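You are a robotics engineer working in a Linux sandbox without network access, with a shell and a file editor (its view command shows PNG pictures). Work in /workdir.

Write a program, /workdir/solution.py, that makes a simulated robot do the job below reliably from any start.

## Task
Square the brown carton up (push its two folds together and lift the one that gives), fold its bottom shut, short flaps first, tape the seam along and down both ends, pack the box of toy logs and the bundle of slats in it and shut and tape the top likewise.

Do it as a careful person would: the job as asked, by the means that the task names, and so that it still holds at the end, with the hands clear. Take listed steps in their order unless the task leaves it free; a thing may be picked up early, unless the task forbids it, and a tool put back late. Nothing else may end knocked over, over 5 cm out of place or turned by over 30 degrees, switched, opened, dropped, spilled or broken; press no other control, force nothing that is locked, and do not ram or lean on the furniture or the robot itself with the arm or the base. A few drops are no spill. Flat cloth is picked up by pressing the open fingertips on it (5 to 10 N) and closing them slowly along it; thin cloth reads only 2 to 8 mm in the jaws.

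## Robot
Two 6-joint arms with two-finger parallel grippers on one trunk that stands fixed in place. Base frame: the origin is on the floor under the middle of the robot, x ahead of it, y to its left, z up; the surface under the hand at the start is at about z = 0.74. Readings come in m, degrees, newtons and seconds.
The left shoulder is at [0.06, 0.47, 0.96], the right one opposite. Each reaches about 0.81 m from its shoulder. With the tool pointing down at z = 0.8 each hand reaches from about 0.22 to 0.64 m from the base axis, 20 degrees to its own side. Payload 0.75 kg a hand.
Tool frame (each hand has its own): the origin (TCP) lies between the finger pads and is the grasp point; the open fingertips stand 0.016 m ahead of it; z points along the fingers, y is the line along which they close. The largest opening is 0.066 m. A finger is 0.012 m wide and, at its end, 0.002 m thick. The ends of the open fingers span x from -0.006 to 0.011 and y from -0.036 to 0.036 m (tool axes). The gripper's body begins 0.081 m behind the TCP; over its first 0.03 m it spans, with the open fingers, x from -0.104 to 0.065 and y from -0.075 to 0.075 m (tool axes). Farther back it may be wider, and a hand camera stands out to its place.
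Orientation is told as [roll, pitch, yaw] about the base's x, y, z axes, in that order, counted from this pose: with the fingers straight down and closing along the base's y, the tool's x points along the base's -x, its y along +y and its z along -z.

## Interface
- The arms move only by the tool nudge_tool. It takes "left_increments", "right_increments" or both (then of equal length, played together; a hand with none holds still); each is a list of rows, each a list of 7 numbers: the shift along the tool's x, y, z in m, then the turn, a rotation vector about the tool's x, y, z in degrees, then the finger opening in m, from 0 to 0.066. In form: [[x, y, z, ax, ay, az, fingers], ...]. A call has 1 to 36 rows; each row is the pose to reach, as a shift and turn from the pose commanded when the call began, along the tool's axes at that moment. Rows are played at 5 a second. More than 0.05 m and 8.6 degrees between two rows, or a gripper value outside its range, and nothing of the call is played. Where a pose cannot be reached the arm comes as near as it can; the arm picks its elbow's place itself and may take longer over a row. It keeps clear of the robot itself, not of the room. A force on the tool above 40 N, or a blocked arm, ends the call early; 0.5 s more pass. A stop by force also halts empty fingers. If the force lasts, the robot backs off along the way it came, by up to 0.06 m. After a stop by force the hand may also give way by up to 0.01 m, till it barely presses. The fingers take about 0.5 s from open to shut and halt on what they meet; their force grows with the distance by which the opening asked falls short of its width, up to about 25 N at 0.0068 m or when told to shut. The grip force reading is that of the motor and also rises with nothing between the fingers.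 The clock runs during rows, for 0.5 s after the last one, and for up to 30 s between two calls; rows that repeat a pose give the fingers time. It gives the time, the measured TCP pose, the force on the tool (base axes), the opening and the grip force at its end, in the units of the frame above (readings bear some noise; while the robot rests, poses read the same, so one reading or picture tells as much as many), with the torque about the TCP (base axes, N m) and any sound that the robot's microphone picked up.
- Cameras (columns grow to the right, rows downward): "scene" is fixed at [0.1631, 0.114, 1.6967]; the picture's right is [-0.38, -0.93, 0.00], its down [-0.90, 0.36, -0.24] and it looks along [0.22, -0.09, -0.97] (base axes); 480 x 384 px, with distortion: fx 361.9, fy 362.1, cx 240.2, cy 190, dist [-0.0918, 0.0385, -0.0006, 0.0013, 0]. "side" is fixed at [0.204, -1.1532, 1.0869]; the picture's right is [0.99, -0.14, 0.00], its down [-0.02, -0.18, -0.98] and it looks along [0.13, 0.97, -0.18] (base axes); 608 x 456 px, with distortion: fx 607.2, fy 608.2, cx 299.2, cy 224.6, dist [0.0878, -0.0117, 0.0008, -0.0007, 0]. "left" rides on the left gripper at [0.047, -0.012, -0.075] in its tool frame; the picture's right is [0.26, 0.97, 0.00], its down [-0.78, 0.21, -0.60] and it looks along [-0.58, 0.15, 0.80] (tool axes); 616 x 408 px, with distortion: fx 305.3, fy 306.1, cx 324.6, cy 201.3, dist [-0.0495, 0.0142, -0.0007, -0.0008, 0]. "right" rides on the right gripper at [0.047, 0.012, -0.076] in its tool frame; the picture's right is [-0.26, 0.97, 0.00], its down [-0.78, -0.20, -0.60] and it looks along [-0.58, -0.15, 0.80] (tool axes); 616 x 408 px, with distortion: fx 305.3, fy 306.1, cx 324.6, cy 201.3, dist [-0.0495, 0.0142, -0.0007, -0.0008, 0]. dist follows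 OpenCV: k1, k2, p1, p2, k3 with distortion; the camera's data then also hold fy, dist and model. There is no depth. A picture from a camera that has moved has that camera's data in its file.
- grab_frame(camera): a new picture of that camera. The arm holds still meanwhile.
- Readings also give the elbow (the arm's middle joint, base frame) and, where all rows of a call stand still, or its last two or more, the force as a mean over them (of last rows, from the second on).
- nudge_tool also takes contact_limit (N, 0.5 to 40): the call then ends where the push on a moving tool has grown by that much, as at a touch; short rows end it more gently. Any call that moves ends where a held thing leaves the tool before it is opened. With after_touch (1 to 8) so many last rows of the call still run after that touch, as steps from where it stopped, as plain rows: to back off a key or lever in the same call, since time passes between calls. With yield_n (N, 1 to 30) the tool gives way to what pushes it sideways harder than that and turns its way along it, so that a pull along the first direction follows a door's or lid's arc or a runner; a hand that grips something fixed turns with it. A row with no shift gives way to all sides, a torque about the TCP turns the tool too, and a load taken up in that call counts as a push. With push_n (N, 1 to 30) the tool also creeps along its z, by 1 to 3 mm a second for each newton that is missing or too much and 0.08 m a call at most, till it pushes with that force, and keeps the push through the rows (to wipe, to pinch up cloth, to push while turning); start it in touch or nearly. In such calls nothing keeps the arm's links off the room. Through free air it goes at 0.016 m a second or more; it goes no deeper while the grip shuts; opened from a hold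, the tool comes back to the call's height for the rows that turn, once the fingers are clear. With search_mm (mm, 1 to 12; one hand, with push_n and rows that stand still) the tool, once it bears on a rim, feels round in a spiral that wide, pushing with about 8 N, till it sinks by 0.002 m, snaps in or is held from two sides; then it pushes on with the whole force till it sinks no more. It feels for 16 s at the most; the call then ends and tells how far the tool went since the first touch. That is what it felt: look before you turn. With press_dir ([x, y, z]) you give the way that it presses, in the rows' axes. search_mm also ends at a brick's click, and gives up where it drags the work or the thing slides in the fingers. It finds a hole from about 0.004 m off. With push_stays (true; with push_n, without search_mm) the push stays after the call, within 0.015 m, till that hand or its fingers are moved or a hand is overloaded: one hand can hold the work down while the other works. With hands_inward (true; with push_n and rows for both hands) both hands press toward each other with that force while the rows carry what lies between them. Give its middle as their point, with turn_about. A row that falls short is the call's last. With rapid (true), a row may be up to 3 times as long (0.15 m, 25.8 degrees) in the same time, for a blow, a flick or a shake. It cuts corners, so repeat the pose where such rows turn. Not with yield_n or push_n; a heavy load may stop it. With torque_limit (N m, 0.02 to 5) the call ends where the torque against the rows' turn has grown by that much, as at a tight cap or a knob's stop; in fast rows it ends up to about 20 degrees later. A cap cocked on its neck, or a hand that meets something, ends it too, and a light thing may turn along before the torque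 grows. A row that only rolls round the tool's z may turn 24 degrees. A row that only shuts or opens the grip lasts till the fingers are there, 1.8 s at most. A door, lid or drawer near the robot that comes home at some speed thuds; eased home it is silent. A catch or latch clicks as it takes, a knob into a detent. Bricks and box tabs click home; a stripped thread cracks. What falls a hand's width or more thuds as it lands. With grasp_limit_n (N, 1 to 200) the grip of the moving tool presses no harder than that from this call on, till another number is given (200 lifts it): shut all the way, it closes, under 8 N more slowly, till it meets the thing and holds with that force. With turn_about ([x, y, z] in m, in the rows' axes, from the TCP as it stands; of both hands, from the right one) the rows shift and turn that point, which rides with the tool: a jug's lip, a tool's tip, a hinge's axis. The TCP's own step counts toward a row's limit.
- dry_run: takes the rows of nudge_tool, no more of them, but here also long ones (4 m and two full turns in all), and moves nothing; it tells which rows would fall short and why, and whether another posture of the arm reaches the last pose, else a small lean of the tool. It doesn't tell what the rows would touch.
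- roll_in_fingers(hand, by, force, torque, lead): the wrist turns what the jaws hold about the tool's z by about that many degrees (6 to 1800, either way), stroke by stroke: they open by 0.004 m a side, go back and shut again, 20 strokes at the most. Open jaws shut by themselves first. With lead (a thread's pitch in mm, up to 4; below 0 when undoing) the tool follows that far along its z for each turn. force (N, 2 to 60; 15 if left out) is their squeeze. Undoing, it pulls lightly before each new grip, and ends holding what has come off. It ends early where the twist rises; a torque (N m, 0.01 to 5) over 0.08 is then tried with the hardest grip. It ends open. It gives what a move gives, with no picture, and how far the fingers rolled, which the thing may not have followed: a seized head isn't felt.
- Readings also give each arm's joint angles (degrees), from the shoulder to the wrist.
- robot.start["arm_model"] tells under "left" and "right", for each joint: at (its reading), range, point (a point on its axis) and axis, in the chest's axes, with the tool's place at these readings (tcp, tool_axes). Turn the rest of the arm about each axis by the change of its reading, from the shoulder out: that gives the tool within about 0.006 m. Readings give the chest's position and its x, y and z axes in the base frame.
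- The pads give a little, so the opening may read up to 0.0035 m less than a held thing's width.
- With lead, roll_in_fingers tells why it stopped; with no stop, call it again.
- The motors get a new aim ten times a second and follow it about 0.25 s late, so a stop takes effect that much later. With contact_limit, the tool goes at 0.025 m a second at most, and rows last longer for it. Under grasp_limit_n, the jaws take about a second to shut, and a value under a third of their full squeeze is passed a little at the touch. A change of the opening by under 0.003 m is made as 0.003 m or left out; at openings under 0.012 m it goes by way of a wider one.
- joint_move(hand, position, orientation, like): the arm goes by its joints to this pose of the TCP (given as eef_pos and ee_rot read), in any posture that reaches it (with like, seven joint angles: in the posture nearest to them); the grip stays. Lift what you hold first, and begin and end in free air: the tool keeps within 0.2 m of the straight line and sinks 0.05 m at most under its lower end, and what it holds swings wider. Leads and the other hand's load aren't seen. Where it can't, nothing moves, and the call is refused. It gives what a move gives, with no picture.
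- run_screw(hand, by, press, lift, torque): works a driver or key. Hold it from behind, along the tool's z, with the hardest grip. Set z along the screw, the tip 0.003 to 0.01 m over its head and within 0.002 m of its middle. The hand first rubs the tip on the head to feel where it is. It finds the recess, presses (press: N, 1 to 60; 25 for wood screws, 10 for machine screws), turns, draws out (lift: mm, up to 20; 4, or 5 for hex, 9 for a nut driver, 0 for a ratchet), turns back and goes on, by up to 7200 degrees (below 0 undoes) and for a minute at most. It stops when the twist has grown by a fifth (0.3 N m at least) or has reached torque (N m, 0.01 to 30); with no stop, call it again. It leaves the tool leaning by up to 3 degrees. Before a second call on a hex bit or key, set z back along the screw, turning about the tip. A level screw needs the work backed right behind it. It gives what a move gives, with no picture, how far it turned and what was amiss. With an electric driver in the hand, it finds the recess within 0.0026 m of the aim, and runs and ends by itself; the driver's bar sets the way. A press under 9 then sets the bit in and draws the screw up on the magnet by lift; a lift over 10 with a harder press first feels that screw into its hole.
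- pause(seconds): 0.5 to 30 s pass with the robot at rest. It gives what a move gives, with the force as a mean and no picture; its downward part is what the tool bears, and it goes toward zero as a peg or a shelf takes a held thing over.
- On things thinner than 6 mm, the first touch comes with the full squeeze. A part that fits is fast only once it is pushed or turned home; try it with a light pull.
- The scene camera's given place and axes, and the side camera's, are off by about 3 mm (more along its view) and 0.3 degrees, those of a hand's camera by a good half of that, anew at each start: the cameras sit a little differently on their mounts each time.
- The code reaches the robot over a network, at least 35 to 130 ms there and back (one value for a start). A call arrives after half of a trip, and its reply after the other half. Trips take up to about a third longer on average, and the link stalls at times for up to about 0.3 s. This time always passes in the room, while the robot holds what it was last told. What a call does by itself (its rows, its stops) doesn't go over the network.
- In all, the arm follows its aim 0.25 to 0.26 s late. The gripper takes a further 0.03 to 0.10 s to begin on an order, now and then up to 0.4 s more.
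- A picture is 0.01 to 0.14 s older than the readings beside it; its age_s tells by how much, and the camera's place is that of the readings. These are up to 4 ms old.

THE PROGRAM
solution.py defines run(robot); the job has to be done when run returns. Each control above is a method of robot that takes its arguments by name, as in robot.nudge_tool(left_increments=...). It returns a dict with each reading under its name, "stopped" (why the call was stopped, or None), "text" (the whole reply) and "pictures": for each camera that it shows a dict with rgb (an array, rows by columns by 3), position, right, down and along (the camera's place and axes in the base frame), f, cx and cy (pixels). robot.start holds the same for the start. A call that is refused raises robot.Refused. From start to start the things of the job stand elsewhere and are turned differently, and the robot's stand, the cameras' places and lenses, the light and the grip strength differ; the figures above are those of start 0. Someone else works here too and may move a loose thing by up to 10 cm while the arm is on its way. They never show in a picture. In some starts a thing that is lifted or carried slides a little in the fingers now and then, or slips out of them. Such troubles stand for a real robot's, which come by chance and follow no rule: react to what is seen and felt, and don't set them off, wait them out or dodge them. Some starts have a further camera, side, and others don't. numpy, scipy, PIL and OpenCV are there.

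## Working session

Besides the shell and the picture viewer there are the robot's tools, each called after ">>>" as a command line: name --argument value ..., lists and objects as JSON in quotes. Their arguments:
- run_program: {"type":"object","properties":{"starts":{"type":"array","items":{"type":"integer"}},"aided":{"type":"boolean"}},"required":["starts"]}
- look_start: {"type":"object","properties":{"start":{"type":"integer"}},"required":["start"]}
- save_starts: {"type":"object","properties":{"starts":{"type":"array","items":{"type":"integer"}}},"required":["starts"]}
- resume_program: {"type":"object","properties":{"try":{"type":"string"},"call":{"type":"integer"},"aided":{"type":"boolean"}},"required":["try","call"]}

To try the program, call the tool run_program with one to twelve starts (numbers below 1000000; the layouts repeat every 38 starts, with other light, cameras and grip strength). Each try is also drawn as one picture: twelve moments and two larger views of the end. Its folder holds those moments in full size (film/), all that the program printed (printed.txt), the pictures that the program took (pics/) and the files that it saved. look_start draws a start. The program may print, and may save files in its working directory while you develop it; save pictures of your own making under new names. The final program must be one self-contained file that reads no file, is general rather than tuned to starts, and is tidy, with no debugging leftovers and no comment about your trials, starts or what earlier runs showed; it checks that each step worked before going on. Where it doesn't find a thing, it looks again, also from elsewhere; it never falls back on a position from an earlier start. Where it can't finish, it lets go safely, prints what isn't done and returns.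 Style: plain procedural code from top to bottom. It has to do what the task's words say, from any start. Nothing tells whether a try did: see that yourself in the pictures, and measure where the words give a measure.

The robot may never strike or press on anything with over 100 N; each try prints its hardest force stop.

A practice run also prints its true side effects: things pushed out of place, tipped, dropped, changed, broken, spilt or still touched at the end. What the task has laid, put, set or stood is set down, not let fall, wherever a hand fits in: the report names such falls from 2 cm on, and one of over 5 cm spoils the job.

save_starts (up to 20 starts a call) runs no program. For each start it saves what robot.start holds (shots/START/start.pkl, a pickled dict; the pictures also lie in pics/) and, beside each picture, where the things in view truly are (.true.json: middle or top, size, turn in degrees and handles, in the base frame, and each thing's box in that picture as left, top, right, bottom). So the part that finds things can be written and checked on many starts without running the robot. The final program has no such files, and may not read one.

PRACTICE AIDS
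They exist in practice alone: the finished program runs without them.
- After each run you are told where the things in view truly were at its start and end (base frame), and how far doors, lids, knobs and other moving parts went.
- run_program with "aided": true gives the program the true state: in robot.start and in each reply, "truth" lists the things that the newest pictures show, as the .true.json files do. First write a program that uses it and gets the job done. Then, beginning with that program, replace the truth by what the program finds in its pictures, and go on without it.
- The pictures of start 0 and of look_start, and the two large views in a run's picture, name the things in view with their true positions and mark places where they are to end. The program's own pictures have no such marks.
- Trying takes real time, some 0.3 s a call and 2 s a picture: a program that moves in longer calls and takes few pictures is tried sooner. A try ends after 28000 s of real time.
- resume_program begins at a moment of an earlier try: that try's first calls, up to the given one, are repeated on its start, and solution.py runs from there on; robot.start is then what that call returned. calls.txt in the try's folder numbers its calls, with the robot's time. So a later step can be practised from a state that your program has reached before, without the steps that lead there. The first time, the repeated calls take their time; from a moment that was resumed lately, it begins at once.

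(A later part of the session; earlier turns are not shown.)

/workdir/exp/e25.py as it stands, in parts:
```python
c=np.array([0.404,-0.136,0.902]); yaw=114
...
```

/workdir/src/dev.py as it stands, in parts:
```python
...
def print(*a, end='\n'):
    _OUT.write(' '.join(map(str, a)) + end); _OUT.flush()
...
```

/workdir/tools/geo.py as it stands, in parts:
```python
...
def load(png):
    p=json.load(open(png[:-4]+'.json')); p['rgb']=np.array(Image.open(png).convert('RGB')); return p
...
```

```bash
cd /workdir; cat src/core.py; cat src/dev.py
```

```text
import numpy as np
import cv2
from scipy.spatial.transform import Rotation as Rot

HANDS = ("left", "right")
SIDE = {"left": -1, "right": 1}
X, Y, UP = np.eye(3)
TOOL_DOWN = np.diag([-1.0, 1.0, -1.0])
TOOL_IN_WRIST = np.array([[0.0, 0.0, 1.0], [0.0, 1.0, 0.0], [-1.0, 0.0, 0.0]])
UPPER_ARM, UPPER_BEND, FOREARM, HAND = 0.3059, 11.23, 0.3, 0.1997
JOINT_LOW = np.array([-175, -104, 13, -173, -103, -173])
JOINT_HIGH = np.array([175, 69, 176, 173, 124, 173])
OPEN = 0.066
SLACK = np.array([0.17, 0.3, 0.48, 0.15, 0.27, 0.2])
SAG = np.array([[0, 0, 0], [1.055, 0.754, 0.181], [0, 0.401, 0.035], [0, 0, 0.545], [0, 0, 0.29], [0, 0, 0]])
S = {}


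class Unfinished(Exception):
    pass


def unit(v):
    return np.asarray(v, float) / np.linalg.norm(v)


def turn(axis, degrees):
    return cv2.Rodrigues(unit(axis) * np.radians(degrees))[0]


def level(heading):
    return np.array([np.cos(np.radians(heading)), np.sin(np.radians(heading)), 0.0])


def heading_of(v):
    return float(np.degrees(np.arctan2(v[1], v[0])))


def wrap(angle, period=360):
    return (angle + period / 2) % period - period / 2


def aim(heading, dip, roll=0.0):
    """Tool axes with the fingers pointing along heading, dip degrees below the horizon."""
    return turn(UP, heading) @ turn(Y, dip - 90) @ TOOL_DOWN @ turn(UP, roll)


def shoulder(h):
    return np.array([0.06, -0.47 * SIDE[h], 0.96])


def links(h, q):
    """The axes of the six joints, the directions of upper arm, forearm and hand, and the tool's axes."""
    s = SIDE[h]
    waist = turn(UP, s * q[0])
    fore = waist @ turn(Y, q[1] + q[2] - 90) @ turn(X, s * q[3])
    hand = fore @ turn(Y, q[4]) @ turn(X, s * q[5])
    joints = np.array([s * UP, waist[:, 1], waist[:, 1], s * fore[:, 0], fore[:, 1], s * hand[:, 0]])
    return joints, np.array([waist @ turn(Y, q[1] + UPPER_BEND) @ UP, fore[:, 0], hand[:, 0]]), hand @ TOOL_IN_WRIST


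def forward(h, q):
    _, limbs, axes = links(h, q)
    return shoulder(h) + np.array([UPPER_ARM, FOREARM, HAND]) @ limbs, axes


def sag(h, q):
    """By how many degrees each joint gives under the arm's weight."""
    joints, limbs, _ = links(h, q)
    return np.sum(joints * np.cross(UP, SAG @ limbs), axis=1)


def inverse(h, p, axes, near):
    """Joint angles for a tool pose, nearest to the given ones; None if the arm is too short."""
    s = SIDE[h]
    w = p - HAND * axes[:, 2] - shoulder(h)
    d = np.linalg.norm(w)
    if d >= UPPER_ARM + FOREARM:
        return None
    lift = np.degrees(np.arcsin(w[2] / d) + np.arccos((UPPER_ARM ** 2 + d * d - FOREARM ** 2) / (2 * UPPER_ARM * d)))
    bend = np.degrees(np.arccos((UPPER_ARM ** 2 + FOREARM ** 2 - d * d) / (2 * UPPER_ARM * FOREARM)))
    arm = [s * heading_of(w), 90 - lift - UPPER_BEND, 180 - bend + UPPER_BEND]
    m = (turn(UP, s * arm[0]) @ turn(Y, arm[1] + arm[2] - 90)).T @ axes @ TOOL_IN_WRIST.T
    a, b, c = np.degrees([np.arctan2(m[1, 0], -m[2, 0]), np.arccos(np.clip(m[0, 0], -1, 1)), np.arctan2(m[0, 1], m[0, 2])])
    ways = [np.array(arm + [s * a, b, s * c]), np.array(arm + [s * a + 180, -b, s * c + 180])]
    return min((near + wrap(q - near) for q in ways), key=lambda q: np.abs(q - near).sum())


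def note(reply):
    """Keeps a reply's readings, with the tool poses corrected by the joints' offsets."""
    for h in HANDS:
        if h + "_eef_pos" in reply:
            axes = Rot.from_euler("xyz", reply[h + "_ee_rot"], degrees=True).as_matrix() @ TOOL_DOWN
            S["read"][h] = (np.array(reply[h + "_eef_pos"]), axes)
            S["joints"][h] = np.delete(reply[h + "_joint angles"], 2)
            S["at"][h] = true_pose(h, S["read"][h], S["joints"][h], S["offset"][h])
            S["force"][h] = np.array(reply[h + "_ft_force"])
            S["moment"][h] = np.array(reply[h + "_moment"])
            S["width"][h] = reply[h + "_gripper_width"]
    return reply


def true_pose(h, read, joints, offset):
    (p0, r0), (p1, r1) = forward(h, joints), forward(h, joints + offset)
    return read[0] + p1 - p0, r1 @ r0.T @ read[1]


def begin(robot):
    S.update(robot=robot, read={}, at={}, joints={}, force={}, moment={}, width={},
             offset={h: np.zeros(6) for h in HANDS}, lead={h: np.zeros(6) for h in HANDS},
             grip={h: OPEN for h in HANDS})
    note(robot.start)
    S["sent"] = dict(S["read"])
    S["goal"] = dict(S["joints"])
    S["cmd"] = dict(S["at"])


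def set_offsets(h, offset):
    S["goal"][h] = S["goal"][h] + offset - S["offset"][h]
    S["offset"][h] = np.array(offset, float)
    S["cmd"][h] = forward(h, S["goal"][h])
    S["at"][h] = true_pose(h, S["read"][h], S["joints"][h], S["offset"][h])


def between(a, b, t):
    swing = Rot.from_matrix(a[1].T @ b[1]).as_rotvec()
    return (a[0] + (b[0] - a[0]) * t, a[1] @ Rot.from_rotvec(swing * t).as_matrix(),
            *(u + (v - u) * t for u, v in zip(a[2:], b[2:])))


def gap(a, b):
    return np.linalg.norm(b[0] - a[0]), np.degrees(Rot.from_matrix(a[1].T @ b[1]).magnitude())


def within(h, q):
    return q is not None and np.all(JOINT_LOW < q - S["offset"][h]) and np.all(q - S["offset"][h] < JOINT_HIGH)


def plan_rows(h, poses):
    """Turns true poses into rows of (joints, lead against the joints' friction, pose to send, opening)."""
    q, lead, rows = S["goal"][h], S["lead"][h], []
    for p, axes, grip in poses:
        new = inverse(h, p, axes, q)
        if not within(h, new):
            raise Unfinished(f"the {h} hand can't reach {np.round(p, 3)} {new}")
        give = sag(h, new)
        slack = SLACK + np.eye(6)[1] * 0.6 * abs(give[1])
        lead = np.clip(lead + 8 * (new - q), -slack, slack)
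        q = new
        rows.append((q, lead, forward(h, q - S["offset"][h] - give + lead), grip))
    return rows


def play(rows, **options):
    """Plays planned rows and keeps track of where the command lies afterwards."""
    for k in range(0, len(next(iter(rows.values()))), 36):
        part = {h: r[k:k + 36] for h, r in rows.items()}
        args = {}
        for h, r in part.items():
            p0, r0 = S["sent"][h]
            args[h + "_increments"] = [
                [*map(float, r0.T @ (p - p0)), *map(float, Rot.from_matrix(r0.T @ axes).as_rotvec(degrees=True)),
                 float(np.clip(grip, 0, OPEN))] for _, _, (p, axes), grip in r]
        reply = note(S["robot"].nudge_tool(**args, **options))
        short = any("out of reach" in key for key in reply)
        for h, r in part.items():
            if reply["stopped"] or short:
                S["goal"][h], S["lead"][h], S["sent"][h] = S["joints"][h] + S["offset"][h], np.zeros(6), S["read"][h]
            else:
                S["goal"][h], S["lead"][h], S["sent"][h], S["grip"][h] = r[-1]
            S["cmd"][h] = forward(h, S["goal"][h])
        if reply["stopped"] or short:
            break
    return reply


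def move(left=None, right=None, step=0.03, swing=7.0, **options):
    """Takes one or both hands along straight lines through (position, axes[, opening]) poses."""
    paths = {h: [p] if isinstance(p, tuple) else list(p) for h, p in zip(HANDS, (left, right)) if p is not None}
    last = {h: (*S["cmd"][h], S["grip"][h]) for h in paths}
    poses = {h: [] for h in paths}
    for k in range(max(map(len, paths.values()))):
        goal = {}
        for h, path in paths.items():
            w = (*path[min(k, len(path) - 1)], None)[:3]
            goal[h] = tuple(old if new is None else np.asarray(new, float) for old, new in zip(last[h], w))
        n = max(int(max(d / step, a / swing) - 1e-6) + 1 for d, a in (gap(last[h], goal[h]) for h in paths))
        for h in paths:
            poses[h] += [between(last[h], goal[h], (i + 1) / n) for i in range(n)]
        last = goal
    return play({h: plan_rows(h, poses[h]) for h in paths}, **options)


def settle(left=None, right=None, tolerance=0.002, tries=3):
    """Corrects the command until the readings show the hands at the given poses."""
    goals = {h: g for h, g in zip(HANDS, (left, right)) if g is not None}
    for _ in range(tries):
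        fix = {}
        for h, g in goals.items():
            d, a = gap(S["at"][h], g)
            if d > tolerance or a > 1.5:
                fix[h] = (S["cmd"][h][0] + 0.9 * (g[0] - S["at"][h][0]), g[1] @ S["at"][h][1].T @ S["cmd"][h][1])
        if not fix:
            break
        move(**fix)


def jump(h, p, axes, like=None):
    """Takes a hand to a pose by its joints, which also fixes where its command lies."""
    q = inverse(h, p, axes, np.zeros(6) if like is None else like)
    if not within(h, q):
        raise Unfinished(f"the {h} hand can't reach {np.round(p, 3)}")
    sent = forward(h, q - S["offset"][h] - sag(h, q))
    note(S["robot"].joint_move(hand=h, position=sent[0].tolist(), like=np.insert(q, 2, 0).tolist(),
                               orientation=Rot.from_matrix(sent[1] @ TOOL_DOWN).as_euler("xyz", degrees=True).tolist()))
    S["sent"][h], S["cmd"][h], S["goal"][h], S["lead"][h] = sent, (p, axes), q, np.zeros(6)


def look(camera):
    return S["robot"].grab_frame(camera=camera)["pictures"][camera]


import json as _js, pickle as _pk, base64 as _b64, copy as _copy, traceback as _tb
np.set_printoptions(precision=4, suppress=True, linewidth=200)
_LOG = []
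_OUT = open('log.txt', 'w')
def print(*a, end='\n'):
    _OUT.write(' '.join(map(str, a)) + end); _OUT.flush()
TRUTH = {}
def mm(v): return np.round(np.asarray(v) * 1000).astype(int)
class _Proxy:
    def __init__(s, robot, n0):
        s._r = robot; s._n = n0; s.start = robot.start; s.Refused = robot.Refused; s._pend = None
        s._truth(robot.start)
    def _truth(s, r):
        if 'truth' in r:
            TRUTH['_new'] = [t['name'] for t in r['truth']]
            for t in r['truth']: TRUTH[t['name']] = t
    def _snap(s):
        if _LOG: _LOG[-1]['S'] = _copy.deepcopy({k: v for k, v in S.items() if k != 'robot' and not k.startswith('_')})
    def _flush(s):
        if s._pend is None: return
        n, name, kw, r = s._pend; s._pend = None
        o = f"#{n} t{r['time_s']:.0f}"
        for h in HANDS:
            if h + '_increments' in kw or kw.get('hand') == h or name == 'pause':
                p = S['at'][h][0]
                o += f" | {h[0]} {mm(p)} e{mm(p-S['cmd'][h][0])} a{gap(S['at'][h],S['cmd'][h])[1]:.1f} F{np.round(r[h+'_ft_force']).astype(int)} w{r[h+'_gripper_width']*1000:.1f}"
        known = ('time_s', 'left_', 'right_', 'chest', 'left joints', 'right joints', 'stops so far')
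        ex = [l for l in r['text'].split('\n') if not l.startswith(known)]
        print(o.replace('  ', ' ').replace('[ ', '['), *ex)
    def __getattr__(s, name):
        def f(**kw):
            s._snap(); s._flush()
            s._n += 1
            r = getattr(s._r, name)(**kw)
            s._truth(r)
            for c, pc in r.get('pictures', {}).items():
                cv2.imwrite(f'p{s._n:04d}_{c}.png', pc['rgb'][..., ::-1])
                _js.dump({k: (np.asarray(v).tolist()) for k, v in pc.items() if k != 'rgb'}, open(f'p{s._n:04d}_{c}.json', 'w'))
            _LOG.append(dict(n=s._n, name=name, kw=kw, reply={k: v for k, v in r.items() if k not in ('pictures',)}))
            if 'time_s' in r: s._pend = (s._n, name, kw, r)
            return r
        return f
def say(*a):
    S['robot']._flush(); print(*a)
def tr(tag=''):
    o = tag + ' '
    sh = {'front': 'F', 'back': 'B', 'left': 'L', 'right': 'R', 'bottom': 'b', 'top': 't', 'wall': 'w', 'flap': ''}
    for n in sorted(TRUTH.get('_new', []), key=lambda n: n.split()[-2:][::-1] + n.split()[2:3]):
        t = TRUTH[n]
        if 'now' in t and n.startswith('brown'): o += ''.join(sh[w] for w in n.split()[2:]) + f"={t[chr(110)+chr(111)+chr(119)]:g} "
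    for n in ('brown carton', 'red tape gun'):
        if n in TRUTH.get('_new', []):
            t = TRUTH[n]; o += f"| {n[-6:]} {t['centre']} y{t['yaw']} t{t['tilt']} "
    say(o)
def snap(*cams):
    for c in cams or ('side',):
        look(c)
    tr(f"  pic {S['robot']._n}")
def run(robot):
    px = _Proxy(robot, _RESUME[0] if _RESUME else 0)
    try:
        if _RESUME:
            S.update(_pk.loads(_b64.b64decode(_RESUME[1]))); S['robot'] = px
        else:
            begin(px)
        experiment()
    except Exception:
        px._flush(); print(_tb.format_exc())
    finally:
        px._snap(); px._flush()
        _pk.dump(_LOG, open('log.pkl', 'wb'))
OFFS = {2: ([0.08,0.19,-0.11,0.01,-0.07,2.12], [1.21,0.06,0.32,-4.25,-0.16,-0.96]),
        4: ([-1.57,-0.16,0.01,4.88,-0.73,-1.43], [-0.9,0.17,-0.2,1.37,0.14,2.24]),
        23: ([-0.01,-0.15,0.35,1.36,-0.97,1.38], [0.68,0.05,0.16,-3.13,1.49,-1.79])}
def known(s):
    for h, o in zip(HANDS, OFFS[s]): set_offsets(h, np.array(o))
def tip(p, R, *g): return (np.array(p) - 0.016 * R[:, 2], R, *g)
def at(point, R, local, *g): return (np.array(point, float) - R @ np.array(local, float), R, *g)
def where(h, local): return S['at'][h][0] + S['at'][h][1] @ np.array(local, float)
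CAM={'left':(np.array([0.047,-0.012,-0.075]),unit([-0.58,0.15,0.80])),'right':(np.array([0.047,0.012,-0.076]),unit([-0.58,-0.15,0.80]))}
def view(h,target,R,dist,*g):
    o,a=CAM[h]; return (np.array(target)-R@(o+a*dist),R,*g)
def gun_in_hand():
    t=TRUTH['red tape gun']; p,R=S['at']['right']
    hd=R.T@(np.array(t['handles'][0])-p); d=R.T@(np.array(t['centre'])-np.array(t['handles'][0]))
    pitch=np.degrees(np.arctan2(-d[0],d[2])); yaw=np.degrees(np.arctan2(d[1],np.hypot(d[0],d[2])))-10.8
    G=turn(Y,-pitch)@turn(X,-yaw)@np.array([[0,0,-1.],[0,1,0],[1,0,0]])
    say('   gun: handle',mm(hd),'pitch %.1f yaw %.1f'%(pitch,yaw),'roller',mm(p+R@(hd+G@ROLLER)))
    return hd,G
ROLLER=np.array([0.2325,-0.0345,0])
def gunpose(roller,lean,hd,G,travel=-90):
    Gw=turn(UP,travel+90)@turn(X,lean)@np.array([[0,0,1.],[0,1,0],[-1,0,0]])
    R=Gw@G.T
    return (np.array(roller)-R@(hd+G@ROLLER),R)
def box():
    """true centre, long axis (to the left), axis towards the bottom flaps"""
    g=lambda n,k='centre': np.array(TRUTH['brown carton '+n][k]) if n else np.array(TRUTH['brown carton'][k])
    for n,s in (('left wall',1),('right wall',1),('back wall',1)):
        if 'brown carton '+n in TRUTH['_new']: pass
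    c=(g('')+g('back wall'))/2
    return c, unit(g('left wall')-g('right wall')), unit(g('left wall','axis'))
def ang(tag=''):
    o=''
    for n in sorted(TRUTH['_new'],key=lambda n:n.split()[-2:][::-1]):
        if n.endswith('flap') or n.endswith('left wall'): o+=' '+''.join(w[0] for w in n.split()[2:4])+'=%.0f'%TRUTH[n]['now']
    return o
def tr(tag=''):
    if not TRUTH: return
    o=tag+ang()
    if 'brown carton' in TRUTH.get('_new',[]): t=TRUTH['brown carton']; o+=f" | C{mm(t['centre'])} y{t['yaw']:.0f} t{t['tilt']}"
    if 'red tape gun' in TRUTH.get('_new',[]) and S['width']['right']<0.03 and S['width']['right']>0.015: t=TRUTH['red tape gun']; o+=f" | G{mm(t['centre'])} y{t['yaw']:.0f} t{t['tilt']}"
    say(o)
```

```bash
cd /workdir; cat exp/e25.py; cat exp/e24.py | tail -60; cat tools/build.py; cat tools/show.py; cat tools/fake.py
```

```text
c=np.array([0.404,-0.136,0.902]); yaw=114
e1,e2=level(yaw),level(yaw-90)
def finger(h,sg,which,along,lat,z,rho,w,dip=40):
    """which=-1: inner finger's lower corner, +1: outer finger's upper corner at the given place"""
    e=e1*-SIDE[h]; R0=aim(heading_of(-e),dip); s=np.sign(R0[:,1]@e2*sg)
    R=R0@turn(UP,s*rho)
    local=np.array([0.008 if which<0 else 0.002,s*which*w/2000,0.016])
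    return at(c+(e*along+e2*sg*lat+UP*z)*1e-3,R,local,w/1000)
def both(sg,*ws,**k):
    return move(**{h:[finger(h,sg,*w) for w in ws] for h in HANDS},**k)
def experiment():
    sg=-1
    both(sg,(-1,150,32,50,0,66))
    both(sg,*[(-1,107-d,32,z,0,66) for d,z in ((0,50),(20,42),(30,24),(28,5),(18,-24))],step=0.006); snap('side')
    for rs in (((15,66),(30,66),(45,66)),((55,66),(62,66)),((70,64),(78,60)),((84,56),(90,50))):
        both(sg,*[(-1,89,32,-24,r,w) for r,w in rs],step=0.003,swing=3); snap('side')
    snap('scene')
    for ws in ([(1,56,26,18,r,w) for r,w in ((90,40),(75,40),(60,42))],[(1,56,28,12,r,w) for r,w in ((45,46),(30,52),(15,58))],[(1,45,32,2,5,60)],[(1,25,34,-8,0,60)]):
        both(sg,*ws,step=0.004,swing=4); snap('side')
LOW=np.array([0.008,0,0.016])
c=np.array([0.404,-0.136,0.902]); yaw=114
e1,e2=level(yaw),level(yaw-90)
def two(h,sg,I,O,alongI=None,alongO=None,dip=38):
    I,O=np.array(I)*1e-3,np.array(O)*1e-3
    e=e1*-SIDE[h]; R0=aim(heading_of(-e),dip); n=-R0[:,0]
    v=e2*sg*(O[0]-I[0])+n*(O[1]-I[1])/n[2]
    w=np.linalg.norm(v); y=unit(v)*np.sign(R0[:,1]@e2*sg)
    R=np.column_stack([np.cross(y,R0[:,2]),y,R0[:,2]])
    mid=c+e*alongI*1e-3+e2*sg*I[0]+UP*I[1]+v/2 if alongI is not None else c+e*alongO*1e-3+e2*sg*O[0]+UP*O[1]-v/2
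    return at(mid,R,LOW,w)
def both(sg,*ws,**k):
    return move(**{h:[two(h,sg,*w) for w in ws] for h in HANDS},**k)
def experiment():
    sg=-1
    both(sg,((38,50),(104,50),150))
    both(sg,*[((38,z),(104,z),107-d) for d,z in ((0,50),(20,42),(32,24),(34,5),(32,-14))],step=0.006); snap('side')
    for O in ((80,24),(62,34),(52,32),(44,26)):
        both(sg,((38,-14),O,75),step=0.004,swing=4); snap('side')
    snap('scene')
    for I,O,a in (((10,-4),(42,22),46),((-22,16),(40,16),46),((-26,6),(38,2),35),((-26,0),(36,-8),25)):
        both(sg,(I,O,None,a),step=0.004,swing=4); snap('side')
    move(right=two('right',sg,(35,-9.8),(36,-10),None,25),step=0.006); snap('side')
    h='left'
    move(left=[two(h,sg,(-26,30),(38,30),None,40),two(h,sg,(-26,60),(38,60),None,160),two(h,-sg,(24,55),(90,55),160),two(h,-sg,(24,55),(90,55),30)],step=0.012); snap('side')
    for O,a in (((62,55),30),((44,46),30),((36,20),45),((33,-8),60)):
        move(left=two(h,-sg,(O[0]-66,O[1]),O,a),step=0.005); snap('side')
    move(right=[two('right',sg,(35,30),(36,30),None,40),two('right',sg,(35,100),(36,100),None,150)],step=0.01); snap('side','scene')
import sys,pickle,base64,glob,os
# build.py exp.py [try call]
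src=''.join(open(f).read() for f in open('src/parts').read().split())
res='None'
if len(sys.argv)>2:
    d=glob.glob(f'runs/{int(sys.argv[2]):03d}_*')[0] if sys.argv[2].isdigit() else 'runs/'+sys.argv[2]
    L=pickle.load(open(d+'/log.pkl','rb'))
    n=int(sys.argv[3]) if len(sys.argv)>3 else L[-1]['n']
    e=[x for x in L if x['n']==n][0]
    res=repr((n,base64.b64encode(pickle.dumps(e['S'])).decode()))
    print('resume',os.path.basename(d),n)
open('solution.py','w').write(src+f'_RESUME={res}\n'+open('src/dev.py').read()+open(sys.argv[1]).read())
compile(open('solution.py').read(),'solution.py','exec')
import sys,glob,os
sys.path.insert(0,os.path.dirname(__file__))
from mont import mont
# show.py run [cols scale] [first last] [cam]
d=glob.glob(f'runs/{int(sys.argv[1]):03d}_*')[0]
cols=int(sys.argv[2]) if len(sys.argv)>2 else 3; sc=float(sys.argv[3]) if len(sys.argv)>3 else 0.8
a,b=(int(sys.argv[4]),int(sys.argv[5])) if len(sys.argv)>5 else (0,99999)
cam=sys.argv[6] if len(sys.argv)>6 else '*'
fs=[f for f in sorted(glob.glob(d+f'/p[0-9]*_{cam}.png')) if a<=int(os.path.basename(f)[1:5])<=b]
crop=tuple(map(int,sys.argv[7].split(','))) if len(sys.argv)>7 else None
mont(fs,'v/a.png',cols,sc,[os.path.basename(f)[1:-4] for f in fs],crop)
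import sys,os,pickle,numpy as np
from scipy.spatial.transform import Rotation as Rot
src=open('solution.py').read(); st=pickle.load(open(f'shots/{sys.argv[1] if len(sys.argv)>1 else 2}/start.pkl','rb'))
os.makedirs('/tmp/fake',exist_ok=True); os.chdir('/tmp/fake'); G={}; exec(compile(src,'solution.py','exec'),G); S=G['S']
class F:
    Refused=Exception; start=st; t=0; rng={}
    def rep(s,**new):
        r=dict(time_s=s.t,stopped=None,text='')
        for h in G['HANDS']:
            if h in new:
                q=new[h][0]; q=q+G['sag'](h,q); w=new[h][1]
                s.rng.setdefault(h,[]).append(q)
            else: q=S['joints'][h]; w=S['width'][h]
            p,R=G['forward'](h,q)
            r.update({h+'_eef_pos':p,h+'_ee_rot':Rot.from_matrix(R@G['TOOL_DOWN']).as_euler('xyz',degrees=True),h+'_joint angles':np.insert(q,2,0),h+'_ft_force':np.zeros(3),h+'_moment':np.zeros(3),h+'_gripper_width':w,h+'_grasp_force':0})
        return r
    def nudge_tool(s,**k):
        new={}
        for h in G['HANDS']:
            if h+'_increments' in k:
                p,R=S['sent'][h]; q=S['joints'][h]; last=np.zeros(7); rows=np.array(k[h+'_increments'])
                for r in rows:
                    if np.linalg.norm(r[:3]-last[:3])>0.05 or (Rot.from_rotvec(last[3:6],degrees=True).inv()*Rot.from_rotvec(r[3:6],degrees=True)).magnitude()>np.radians(8.6): print('ROW TOO LONG',h,r-last)
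                    last=r; n=G['inverse'](h,p+R@r[:3],R@Rot.from_rotvec(r[3:6],degrees=True).as_matrix(),q)
                    if np.abs(n-q).max()>25: print('FAST JOINT',h,S['robot']._n,np.round(q),np.round(n))
                    q=n
                new[h]=(q,r[6])
        s.t+=0.2*len(rows)+0.6; return s.rep(**new)
    def joint_move(s,hand,position,orientation,like):
        s.t+=2; return s.rep(**{hand:(G['inverse'](hand,np.array(position),Rot.from_euler('xyz',orientation,degrees=True).as_matrix()@G['TOOL_DOWN'],np.delete(like,2)),S['width'][hand])})
    def pause(s,seconds): s.t+=seconds; return s.rep()
    def grab_frame(s,camera): return dict(pictures={camera:st['pictures'].get(camera,st['pictures']['scene'])})
f=F(); G['run'](f); t=open('log.txt').read()
print('fake time %.0f'%f.t, t[t.index('Traceback'):][-700:] if 'Traceback' in t else 'ok')
for h,q in f.rng.items(): print(h,np.min(q,0).round(),np.max(q,0).round())
```

```bash
cd /workdir; cat runs/030_start2/log.txt; ls runs/030_start2 runs/030_start2/film; cat exp/e19.py exp/e20.py exp/e9.py exp/e17.py exp/e18.py; cat tools/reach2.py
```

```text
#71 t94 | l [280 -19 969] e[0 0 0] a0.8 F[-1 1 -6] w64.8 | r [409 -306 968] e[0 0 0] a0.2 F[11 -1 -1] w65.5
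#72 t100 | l [310 -84 929] e[5 -9 35] a5.0 F[4 -7 19] w65.2 | r [386 -238 923] e[2 13 28] a5.7 F[-5 3 29] w65.3
  pic 73 rb=72 lb=66 fb=-4 bb=-6 rt=-0 lt=0 ft=-4 bt=4 lw=86 | C[ 341 -159  856] y-66 t90
#74 t103 | l [329 -85 927] e[4 -4 17] a2.5 F[-2 6 8] w63.9 | r [393 -225 924] e[1 7 13] a4.2 F[-10 -1 13] w65.0
  pic 75 rb=108 lb=106 fb=9 bb=-1 rt=-0 lt=-0 ft=-1 bt=2 lw=87 | C[ 339 -160  856] y-66 t90
#76 t106 | l [339 -83 931] e[5 -4 18] a2.4 F[-2 4 9] w64.8 | r [399 -219 928] e[-1 7 15] a4.7 F[-8 -1 13] w65.0
  pic 77 lb=104 rb=106 fb=27 bb=-1 rt=-0 lt=-0 ft=-1 bt=1 lw=87 | C[ 339 -160  856] y-67 t90
#78 t108 | l [350 -77 930] e[7 -3 18] a2.6 F[4 -3 14] w58.3 | r [408 -213 927] e[-1 9 15] a2.0 F[-12  4 13] w58.9
  pic 79 lb=104 rb=105 fb=47 bb=-1 lt=-0 rt=-0 ft=-2 bt=2 lw=87 | C[ 339 -160  856] y-66 t90
#80 t110 | l [353 -71 924] e[6 -3 17] a2.6 F[8 -10  8] w47.9 | r [415 -214 922] e[-2 9 15] a2.3 F[-11  3 14] w48.2
  pic 81 lb=105 rb=106 fb=62 bb=-1 lt=-0 rt=-0 ft=-1 bt=1 lw=87 | C[ 339 -160  856] y-66 t90
  pic 82 lb=105 rb=106 fb=62 bb=-1 lt=-0 rt=-0 ft=-1 bt=1 lw=87 | C[ 339 -160  856] y-66 t90
#83 t113 | l [356 -73 924] e[-3 -4 7] a0.9 F[-8 7 4] w41.2 | r [423 -211 924] e[0 3 7] a0.8 F[-9 -2 6] w40.3
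  pic 84 rb=97 lb=100 fb=56 bb=-1 lt=-0 rt=-0 ft=-4 bt=11 lw=88 | C[ 351 -156  856] y-67 t90
#85 t116 | l [373 -73 926] e[-2 -3 6] a0.8 F[-7 6 3] w57.2 | r [431 -198 927] e[-3 4 7] a0.9 F[-11 -3  6] w59.0
  pic 86 rb=87 lb=89 fb=64 bb=-1 lt=-0 rt=-0 ft=-3 bt=11 lw=88 | C[ 352 -155  856] y-67 t90
#87 t118 | l [377 -86 922] e[-2 -2 8] a0.7 F[-5 9 5] w60.3 | r [426 -187 921] e[0 3 7] a1.0 F[6 1 7] w58.5
  pic 88 lb=90 rb=89 fb=85 bb=-1 lt=-0 rt=-0 ft=-0 bt=5 lw=88 | C[ 349 -156  856] y-67 t90
#89 t120 | l [388 -107 921] e[2 -3 15] a1.7 F[-6 10 7] w60.1 | r [418 -166 920] e[3 5 14] a2.5 F[8 2 19] w58.3
  pic 90 fb=90 lb=90 rb=90 bb=-1 ft=1 lt=-0 rt=-0 bt=4 lw=88 | C[ 348 -157  856] y-67 t90
runs/030_start2:
calls.txt
film
film.png
log.pkl
log.txt
p0073_side.json
p0073_side.png
p0075_side.json
p0075_side.png
p0077_side.json
p0077_side.png
p0079_side.json
p0079_side.png
p0081_side.json
p0081_side.png
p0082_scene.json
p0082_scene.png
p0084_side.json
p0084_side.png
p0086_side.json
p0086_side.png
p0088_side.json
p0088_side.png
p0090_side.json
p0090_side.png
pics
printed.txt
solution.py

runs/030_start2/film:
00_89s.png
01_89s.png
02_100s.png
03_100s.png
04_106s.png
05_106s.png
06_110s.png
07_110s.png
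08_116s.png
09_116s.png
10_120s.png
11_120s.png
def experiment():
    known(2)
    first=True
    for u,dip,zt in ((0.04,90,0.7435),(0.0,90,0.7435),(0.045,55,0.745),(0.045,90,0.76)):
        snap('side'); t=TRUTH['red tape gun']; hp=np.array(t['handles'][0]); yaw=t['yaw']
        R=aim(yaw,dip); p=hp+level(yaw)*u; p[2]=zt; p=p-0.016*R[:,2]
        if first: jump('right',p+UP*0.12,R); first=False
        move(right=[(p+UP*0.08,R),(p,R)],step=0.012)
        move(right=[(p,R,0.0)]*4)
        move(right=(p+UP*0.05,R),step=0.01); snap('side','right'); say(TRUTH['red tape gun']['handles'],mm(S['at']['right'][0]))
        move(right=(p,R),step=0.01)
        move(right=[(p,R,0.05)]*3+[(p+UP*0.06,R,0.05)])
END=np.array([0.0045,0,0.016])
def clamp(c,yaw,phi,gap):
    out={}
    tau=np.interp(phi,[0,90,180],[30,5,-35])
    for h in HANDS:
        e=level(yaw)*-SIDE[h]
        R=turn(level(yaw),phi)@aim(heading_of(-e),tau)
        out[h]=at(c+e*(0.109+gap+0.0055*abs(np.sin(np.radians(tau)))),R,END,0.06)
    return out
def seq(gs): return {h:[g[h] for g in gs] for h in HANDS}
def up(g,z): return {h:(v[0]+UP*z,*v[1:]) for h,v in g.items()}
def shortf(c,yaw,d,z,dip=60):
    out={}
    for h in HANDS:
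        e=level(yaw)*-SIDE[h]
        out[h]=at(c+e*(0.107-d)+UP*(0.042+z),aim(heading_of(-e),dip),END,0.0)
    return out
def experiment():
    c=np.array([0.441,-0.0635,0.8135]); yaw=92
    g=clamp(c,yaw,0,0.03)
    move(**up(g,0.10)); move(**g); move(**clamp(c,yaw,0,-0.012),step=0.005); snap('side')
    c2=np.array([0.40,-0.14,0.856]); y2=112
    gs=[clamp(c+UP*0.08,yaw,0,-0.012)]+[clamp((c+UP*0.08)*(1-t)+(c2+UP*0.04)*t,yaw+(y2-yaw)*t,90*t,-0.012) for t in np.linspace(0.1,1,10)]
    move(**seq(gs[:6]),step=0.012,swing=4); snap('side')
    move(**seq(gs[6:]),step=0.012,swing=4); snap('side')
    move(**clamp(c2,y2,90,-0.012),step=0.006); snap('side')
    move(**clamp(c2,y2,90,0.03),step=0.008); snap('side','scene')
    move(**up(clamp(c2,y2,90,0.05),0.06))
    move(**shortf(c2,y2,-0.03,0.05)); snap('side')
    for d,z in ((0.0,0.05),(0.025,0.04),(0.04,0.02),(0.04,0.0),(0.035,-0.015)):
        move(**shortf(c2,y2,d,z),step=0.006); snap('side')
    move(**seq([shortf(c2,y2,0.04,0.03),shortf(c2,y2,0.02,0.09)]),step=0.008); snap('side','scene')
T=(-0.001,0,0.016)
W=lambda: say('   ',mm(where('left',T)),mm(where('right',T)))
c=np.array([0.437,-0.01,0.74])
def sq(a,push):
    shift=np.interp(a,[2,20,90],[0,0.0,0.07]); dl=np.interp(a,[10,30,60,90],[72,62,48,41]); dr=np.interp(a,[20,90],[75,55])
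    l=c+Y*(0.105-shift+0.004*np.sin(np.radians(a))-push/2)+UP*0.012*np.cos(np.radians(dl))
    rad=np.interp(a,[20,60,90],[0.14,0.135,0.125])
    r=c+Y*(-0.105-shift+push/2-0.004*np.sin(np.radians(a)))+UP*0.004+rad*np.array([0,-np.cos(np.radians(a)),np.sin(np.radians(a))])
    return dict(left=at(l,aim(-90,dl),T,0.055),right=at(r,aim(90,dr),T,0.055))
def up(g,z): return {h:(v[0]+UP*z,*v[1:]) for h,v in g.items()}
def experiment():
    known(2)
    g=sq(2,-0.03)
    for h in HANDS: jump(h,*up(g,0.15)[h][:2])
    move(**up(g,0.02)); move(**g,step=0.005); W()
    for a,p in ((2,0),(2,0.02),(2,0.03),(6,0.03),(12,0.03),(20,0.025),(30,0.015),(45,0.008),(60,0.004),(75,0),(90,0)):
        r=move(**sq(a,p),step=0.005); W(); snap('side')
        if r['stopped']: return
    move(right=(S['cmd']['right'][0]-Y*0.05-UP*0.01,None),step=0.005); W(); snap('side')
    move(right=(S['cmd']['right'][0]-Y*0.05-UP*0.02,None),step=0.005); W(); snap('side')
    note(S['robot'].pause(seconds=5)); snap('side')
T=(-0.001,0,0.016)
W=lambda: say('   ',mm(where('right',T)))
def experiment():
    move(left=(S['cmd']['left'][0]+Y*0.10+UP*0.15,None),step=0.02); snap('side')
    for top in (115,135,155):
        for a in np.arange(top-20,top+1,10):
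            hy=TRUTH['brown carton']['centre'][1]-0.105
            r=np.array([0.439,hy,0.744])+0.130*np.array([0,-np.cos(np.radians(a)),np.sin(np.radians(a))])+0.008*np.array([0,-np.sin(np.radians(a)),-np.cos(np.radians(a))])
            if move(right=at(r,aim(90,np.interp(a,[90,130],[58,75])),T,0.055),step=0.005)['stopped']: return
            W(); snap('side')
        p=S['cmd']['right'][0]
        move(right=[(np.array([p[0],p[1]-0.01,0.93]),None)],step=0.006); snap('side')
        a=TRUTH['brown carton left wall']['now']
        hy=TRUTH['brown carton']['centre'][1]-0.105
        r=np.array([0.439,hy,0.744])+0.138*np.array([0,-np.cos(np.radians(a)),np.sin(np.radians(a))])+0.008*np.array([0,-np.sin(np.radians(a)),-np.cos(np.radians(a))])
        move(right=[at(r-Y*0.03+UP*0.05,aim(90,58),T,0.055),at(r-Y*0.02,aim(90,58),T,0.055),at(r,aim(90,58),T,0.055)],step=0.01)
        rr=[]
        for b in np.arange(a,top-10,10):
            r=np.array([0.439,hy,0.744])+0.130*np.array([0,-np.cos(np.radians(b)),np.sin(np.radians(b))])+0.008*np.array([0,-np.sin(np.radians(b)),-np.cos(np.radians(b))])
            rr.append(at(r,aim(90,np.interp(b,[90,130],[58,75])),T,0.055))
        if top<150 and rr: move(right=rr,step=0.005); snap('side')
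T=(-0.001,0,0.016)
W=lambda: say('   ',mm(where('right',T)))
def arc(a,rad,hy=-0.168):
    r=np.array([0.439,hy,0.744])+rad*np.array([0,-np.cos(np.radians(a)),np.sin(np.radians(a))])+0.008*np.array([0,-np.sin(np.radians(a)),-np.cos(np.radians(a))])
    return at(r,aim(90,np.interp(a,[90,130],[58,75])),T,0.055)
def experiment():
    for a in (125,135,143,150):
        move(right=arc(a,0.131),step=0.005); W(); snap('side')
    for a in (130,110,100,90,80):
        move(right=[arc(a+5,0.134),arc(a,np.interp(a,[80,110],[0.145,0.134]))],step=0.005); W(); snap('side')
    move(right=(S['cmd']['right'][0]-Y*0.03+UP*0.03,None)); snap('side')
    note(S['robot'].pause(seconds=20)); snap('side')
exec(open('src/core.py').read())
S['offset']={h:np.zeros(6) for h in HANDS}
ROLLER=np.array([0.2325,-0.0345,0])
def gunpose(roller,lean,travel,dip=55):
    Gw=turn(UP,travel+90)@turn(X,lean)@np.array([[0,0,1.],[0,1,0],[-1,0,0]])
    return (np.array(roller)+Gw@(np.array([0.036,0,-0.011])-ROLLER),Gw@aim(0,dip))
for th in (90,110,130,150,170):
    print('travel',th)
    t=level(th)
    for cx in (0.35,0.40,0.45):
        o=''
        for cy in (-0.2,-0.15,-0.1,-0.05,0):
            ds=[];qs=[];ok=True
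            for top in (0.905,0.835):
              C=np.array([cx,cy,top]); q=np.zeros(6)
              for s,z,L in ((-0.12,-0.045,10),(-0.12,0.012,10),(0,0.012,30),(0.12,0.012,50),(0.12,-0.045,55),(0.12,-0.045,25)):
                p,R=gunpose(C+t*s+UP*z,L,th); ds.append(np.linalg.norm(p-HAND*R[:,2]-shoulder('right')))
                n=inverse('right',p,R,q)
                if n is not None: q=n; qs.append(q); ok&=bool(within('right',q))
            qs=np.array(qs)
            o+=' %3d/%3d/%3d/%3d%s'%(max(ds)*1000,min(ds)*1000,np.abs(qs[:,4]).min(),np.abs(qs[:,4]).max(),' ' if ok else '!')
        print(cx,o)
```

View /workdir/start0/pics/000_scene.png

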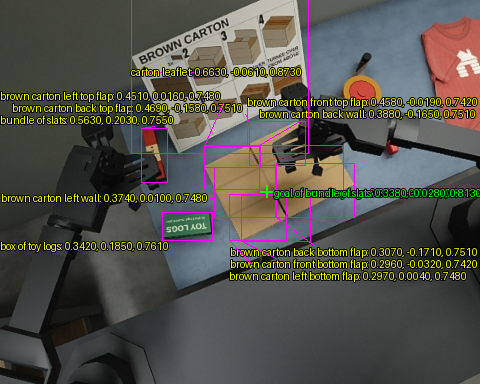

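```bash
cd /workdir; python3 - <<'E'
import cv2,numpy as np
a=cv2.imread('runs/030_start2/p0090_side.png'); b=cv2.imread('runs/030_start2/p0082_scene.png'); c=cv2.imread('tools/leafref.png')
print(a.shape,b.shape,c.shape)
b=cv2.resize(b,None,fx=456/384,fy=456/384); c=cv2.resize(c,None,fx=456/c.shape[0],fy=456/c.shape[0],interpolation=cv2.INTER_AREA)
cv2.imwrite('v/a.png',np.hstack([a,b,c]))
E
python3 - <<'E'
import pickle
L=pickle.load(open('/workdir/runs/030_start2/log.pkl','rb'))
for t in L[-1]['reply']['truth']: print(t)
E
```

```text
(456, 608, 3) (384, 480, 3) (340, 460, 3)
{'name': 'brown carton', 'centre': [0.348, -0.157, 0.856], 'size': [0.21, 0.091, 0.004], 'yaw': -67.0, 'tilt': 90, 'foot_top_z': [0.811, 0.902]}
{'name': 'box of toy logs', 'centre': [0.446, 0.238, 0.761], 'size': [0.125, 0.052, 0.042], 'yaw': 2.0, 'tilt': 0, 'foot_top_z': [0.74, 0.782]}
{'name': 'brown carton inside', 'top': [0.414, -0.129, 0.896], 'size': [0.198, 0.128], 'yaw': -67.0}
{'name': 'bundle of slats', 'centre': [0.542, 0.18, 0.755], 'size': [0.15, 0.032, 0.03], 'yaw': 0.0, 'tilt': 0, 'foot_top_z': [0.74, 0.77]}
{'name': 'brown carton front bottom flap', 'centre': [0.381, -0.143, 0.902], 'handles': [[0.392, -0.101, 0.902]], 'moves': 'turns', 'axis': [-0.39, 0.92, 0.0], 'pivot': [0.348, -0.157, 0.902], 'now': 90.3, 'shut_open': [90.0, 0.0]}
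{'name': 'brown carton left bottom flap', 'centre': [0.386, -0.066, 0.898], 'handles': [[0.416, -0.083, 0.898]], 'moves': 'turns', 'axis': [0.93, 0.36, 0.0], 'pivot': [0.373, -0.033, 0.898], 'now': 90.0, 'shut_open': [90.0, 0.0]}
{'name': 'brown carton right bottom flap', 'centre': [0.444, -0.196, 0.898], 'handles': [[0.413, -0.179, 0.898]], 'moves': 'turns', 'axis': [-0.93, -0.36, 0.0], 'pivot': [0.456, -0.229, 0.898], 'now': 90.0, 'shut_open': [90.0, 0.0]}
{'name': 'brown carton back bottom flap', 'centre': [0.483, -0.105, 0.938], 'handles': [[0.496, -0.136, 0.965]], 'moves': 'turns', 'axis': [0.39, -0.92, 0.0], 'pivot': [0.482, -0.105, 0.902], 'now': -1.3, 'shut_open': [90.0, 0.0]}
{'name': 'brown carton left wall', 'centre': [0.373, -0.033, 0.856], 'moves': 'turns', 'axis': [0.0, 0.0, 1.0], 'pivot': [0.439, -0.009, 0.856], 'now': 87.9, 'shut_open': [90.0, 0.0]}
{'name': 'brown carton right wall', 'centre': [0.457, -0.229, 0.856], 'moves': 'turns', 'axis': [0.0, 0.0, 1.0], 'pivot': [0.39, -0.253, 0.856], 'now': 87.9, 'shut_open': [90.0, 0.0]}
{'name': 'brown carton back wall', 'centre': [0.482, -0.105, 0.856], 'moves': 'turns', 'axis': [0.0, 0.0, 1.0], 'pivot': [0.521, -0.203, 0.856], 'now': 92.1, 'shut_open': [90.0, 0.0]}
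{'name': 'brown carton front top flap', 'centre': [0.348, -0.157, 0.775], 'handles': [[0.349, -0.156, 0.748]], 'moves': 'turns', 'axis': [0.39, -0.92, 0.0], 'pivot': [0.348, -0.157, 0.811], 'now': 0.9, 'shut_open': [90.0, 0.0]}
{'name': 'brown carton left top flap', 'centre': [0.373, -0.033, 0.779], 'handles': [[0.373, -0.033, 0.752]], 'moves': 'turns', 'axis': [-0.93, -0.36, 0.0], 'pivot': [0.373, -0.033, 0.815], 'now': -0.0, 'shut_open': [90.0, 0.0]}
{'name': 'brown carton right top flap', 'centre': [0.456, -0.229, 0.779], 'handles': [[0.456, -0.229, 0.752]], 'moves': 'turns', 'axis': [0.93, 0.36, 0.0], 'pivot': [0.456, -0.229, 0.815], 'now': -0.0, 'shut_open': [90.0, 0.0]}
{'name': 'brown carton back top flap', 'centre': [0.48, -0.106, 0.775], 'handles': [[0.478, -0.107, 0.748]], 'moves': 'turns', 'axis': [-0.39, 0.92, 0.0], 'pivot': [0.482, -0.105, 0.811], 'now': 3.8, 'shut_open': [90.0, 0.0]}
{'name': 'red tape gun', 'centre': [0.467, -0.38, 0.769], 'size': [0.307, 0.125, 0.058], 'yaw': -1.0, 'tilt': 0, 'foot_top_z': [0.74, 0.798], 'handles': [[0.373, -0.397, 0.769]]}
```

View /workdir/v/a.png

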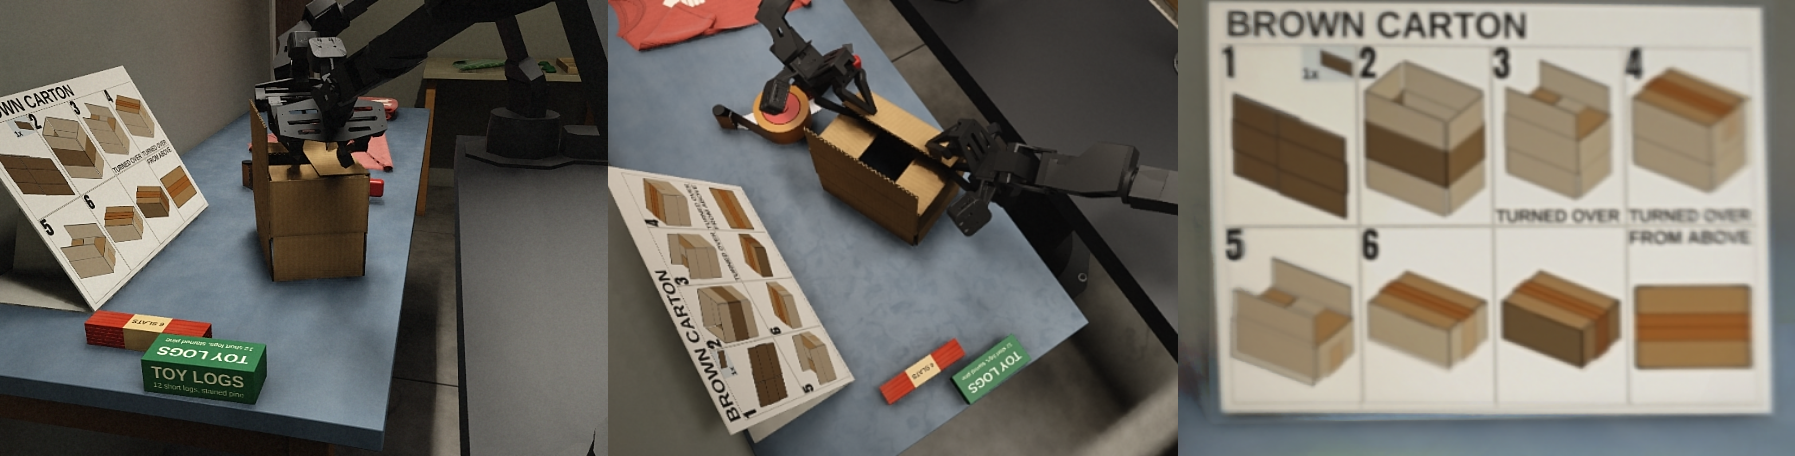

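```bash
cd /workdir; for i in 10 11 12 13 14 15 16; do echo "== e$i"; cat exp/e$i.py; done | head -100; for d in runs/01[2-9]_* runs/02[0-4]_*; do echo $d $(ls $d | grep -c 'png'); done; ls v
```

```text
== e10
T=(-0.001,0,0.016)
W=lambda: say('   ',mm(where('left',T)),mm(where('right',T)))
c=np.array([0.437,-0.01,0.74])
def sq(a,push):
    shift=np.interp(a,[2,20,90],[0,0.0,0.07]); dl=np.interp(a,[10,30,60,90],[72,62,48,41]); dr=np.interp(a,[20,90],[75,55])
    l=c+Y*(0.105-shift+0.004*np.sin(np.radians(a))-push/2)+UP*0.012*np.cos(np.radians(dl))
    rad=np.interp(a,[20,60,90],[0.14,0.135,0.125])
    r=c+Y*(-0.105-shift+push/2-0.004*np.sin(np.radians(a)))+UP*0.004+rad*np.array([0,-np.cos(np.radians(a)),np.sin(np.radians(a))])
    return dict(left=at(l,aim(-90,dl),T,0.055),right=at(r,aim(90,dr),T,0.055))
def up(g,z): return {h:(v[0]+UP*z,*v[1:]) for h,v in g.items()}

def free(a0):
    for a in np.arange(a0-15,0,-15):
        g=sq(a,-0.004); d=np.interp(a,[2,20,90],[0,0.0,0.07])-0.07
        p=g['right'][0]+Y*d
        if p[2]<0.815: break
        move(right=(p,None),step=0.01); W(); snap('side')
def experiment():
    note(S['robot'].pause(seconds=20)); snap('side')
    free(90)
    move(right=(S['cmd']['right'][0]-Y*0.03+UP*0.03,None),step=0.005); W(); snap('side')
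    move(left=(S['cmd']['left'][0]+Y*0.02+UP*0.02,None),step=0.005); snap('side')
    note(S['robot'].pause(seconds=10)); snap('side')
== e11
def experiment():
    known(2)
    jump('right',np.array([0.42,-0.36,0.98]),aim(0,80))
    for t,R,d in (([0.47,-0.365,0.77],aim(0,120),0.27),([0.57,-0.365,0.78],aim(0,110),0.19),([0.58,-0.365,0.77],aim(60,70),0.2),([0.38,-0.375,0.77],aim(0,125),0.2)):
        move(right=view('right',t,R,d),step=0.04); snap('right')
    jump('left',np.array([0.45,0.1,0.98]),aim(-60,60))
    for t,R,d in (([0.56,-0.36,0.77],aim(-60,60),0.3),):
        move(left=view('left',t,R,d),right=(np.array([0.3,-0.5,1.0]),aim(0,90)),step=0.04); snap('left')
== e12
def experiment():
    known(2)
    R=aim(0,42); p=np.array([0.356,-0.383,0.764])
    jump('right',p+UP*0.12,R)
    move(right=[(p+UP*0.06,R),(p,R)],step=0.012); snap('right','side')
    move(right=[(p,R,0.0)]*3); say(S['robot']._pend,) if 0 else None
    snap('right')
    move(right=(p+UP*0.03,R),step=0.005); snap('side')
    move(right=(p+UP*0.15,R),step=0.01); snap('side','right')
    note(S['robot'].pause(seconds=3)); snap('side')
    G=turn(UP,55); jump('right',np.array([0.34,-0.15,0.92]),G@R); snap('side')
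    nose=S['at']['right'][0]+S['at']['right'][1]@R.T@(np.array([0.585,-0.405,0.769])-p)
    say(nose,S['moment'])
    for Rv in (aim(-70,65),aim(-70,35),aim(-20,40),aim(-95,45)):
        jump('left',*view('left',nose,Rv,0.19)[:2]); snap('left')
== e13
def experiment():
    known(2)
    R=aim(0,90); p=np.array([0.362,-0.383,0.767]); n=np.array([0.606,-0.383,0.741])
    jump('right',p+UP*0.12,R)
    move(right=(p,R),step=0.012)
    move(right=[(p,R,0.0)]*3)
    for t,d in ((15,85),(30,75),(45,65),(55,58),(62,62),(70,70),(80,80),(90,90)):
        move(right=(n+turn(Y,t)@(p-n)-X*max(0,t-45)*0.003,aim(0,d)),step=0.008); snap('side')
    move(right=(S['cmd']['right'][0]+UP*0.05,None),step=0.01); snap('side','right')
    p=np.array([0.42,-0.15,1.07]); move(right=(p,aim(0,90)),step=0.02); snap('side')
    nose=p-UP*0.2
    for Rv in (aim(-70,35),aim(-30,35),aim(-110,35)):
        jump('left',*view('left',nose,Rv,0.2)[:2]); snap('left')
== e14
def experiment():
    move(left=(np.array([0.42,0.03,0.87]),aim(-90,35)))
    for yaw in (90,50,10,-40):
        R=aim(yaw,90)@turn(Y,-16); p=np.array([0.42,-0.14,1.07])
        move(right=(p,R),step=0.02,swing=4)
        nose=p-UP*0.215+turn(UP,yaw)@np.array([0,-0.02,0])
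        move(left=view('left',nose,aim(-90,38),0.17)); snap('left')
== e15
def experiment():
    move(left=[(np.array([0.42,0.1,0.87]),aim(-90,50)),(np.array([0.437,0.05,0.80]),aim(-60,70))],right=(np.array([0.42,-0.2,1.07]),aim(0,95)),swing=4)
    snap('side'); hd,G=gun_in_hand()
    for lean in (0,20,45,65,20):
        move(right=gunpose([0.437,-0.1,0.80],lean,hd,G),swing=4,step=0.02); snap('side'); hd,G=gun_in_hand()
    move(left=(np.array([0.437,0.05,0.755]),None),step=0.005)
    for y,z in ((-0.08,0.775),(-0.08,0.763),(-0.08,0.757),(-0.10,0.757),(-0.13,0.757),(-0.17,0.757),(-0.2,0.757),(-0.21,0.78)):
        move(right=gunpose([0.437,y,z],20,hd,G),swing=4,step=0.005); snap('side'); gun_in_hand()
    snap('left','scene')
== e16
def experiment():
    snap('side'); hd,G=gun_in_hand()
    move(left=[(np.array([0.42,0.1,0.87]),aim(-60,70)),(np.array([0.30,0.05,0.84]),aim(-45,55))],right=gunpose([0.44,-0.2,0.80],20,hd,G),swing=4)
    for lean,y0 in ((-28,-0.2),(45,-0.08),(5,-0.14)):
        move(right=gunpose([0.44,y0,0.79],lean,hd,G),swing=4,step=0.02); snap('side'); hd,G=gun_in_hand()
        for y,z in ((0,0.75),(0,0.75),(-0.015,0.75),(-0.04,0.75),(-0.04,0.79)):
            move(right=gunpose([0.44,y0+y,z],lean,hd,G),swing=4,step=0.003)
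            if y==-0.04: snap('left'); snap('side'); gun_in_hand()
runs/012_start2 10
runs/013_start2 15
runs/014_start2 9
runs/015_start2 5
runs/016_start2 1
runs/017_start2 8
runs/018_start2 15
runs/019_start2 5
runs/020_start2 17
runs/021_start2 2
runs/022_start2 9
runs/023_start2 12
runs/024_start2 13
a.png
b.png
c.png
o0.png
o1.png
```

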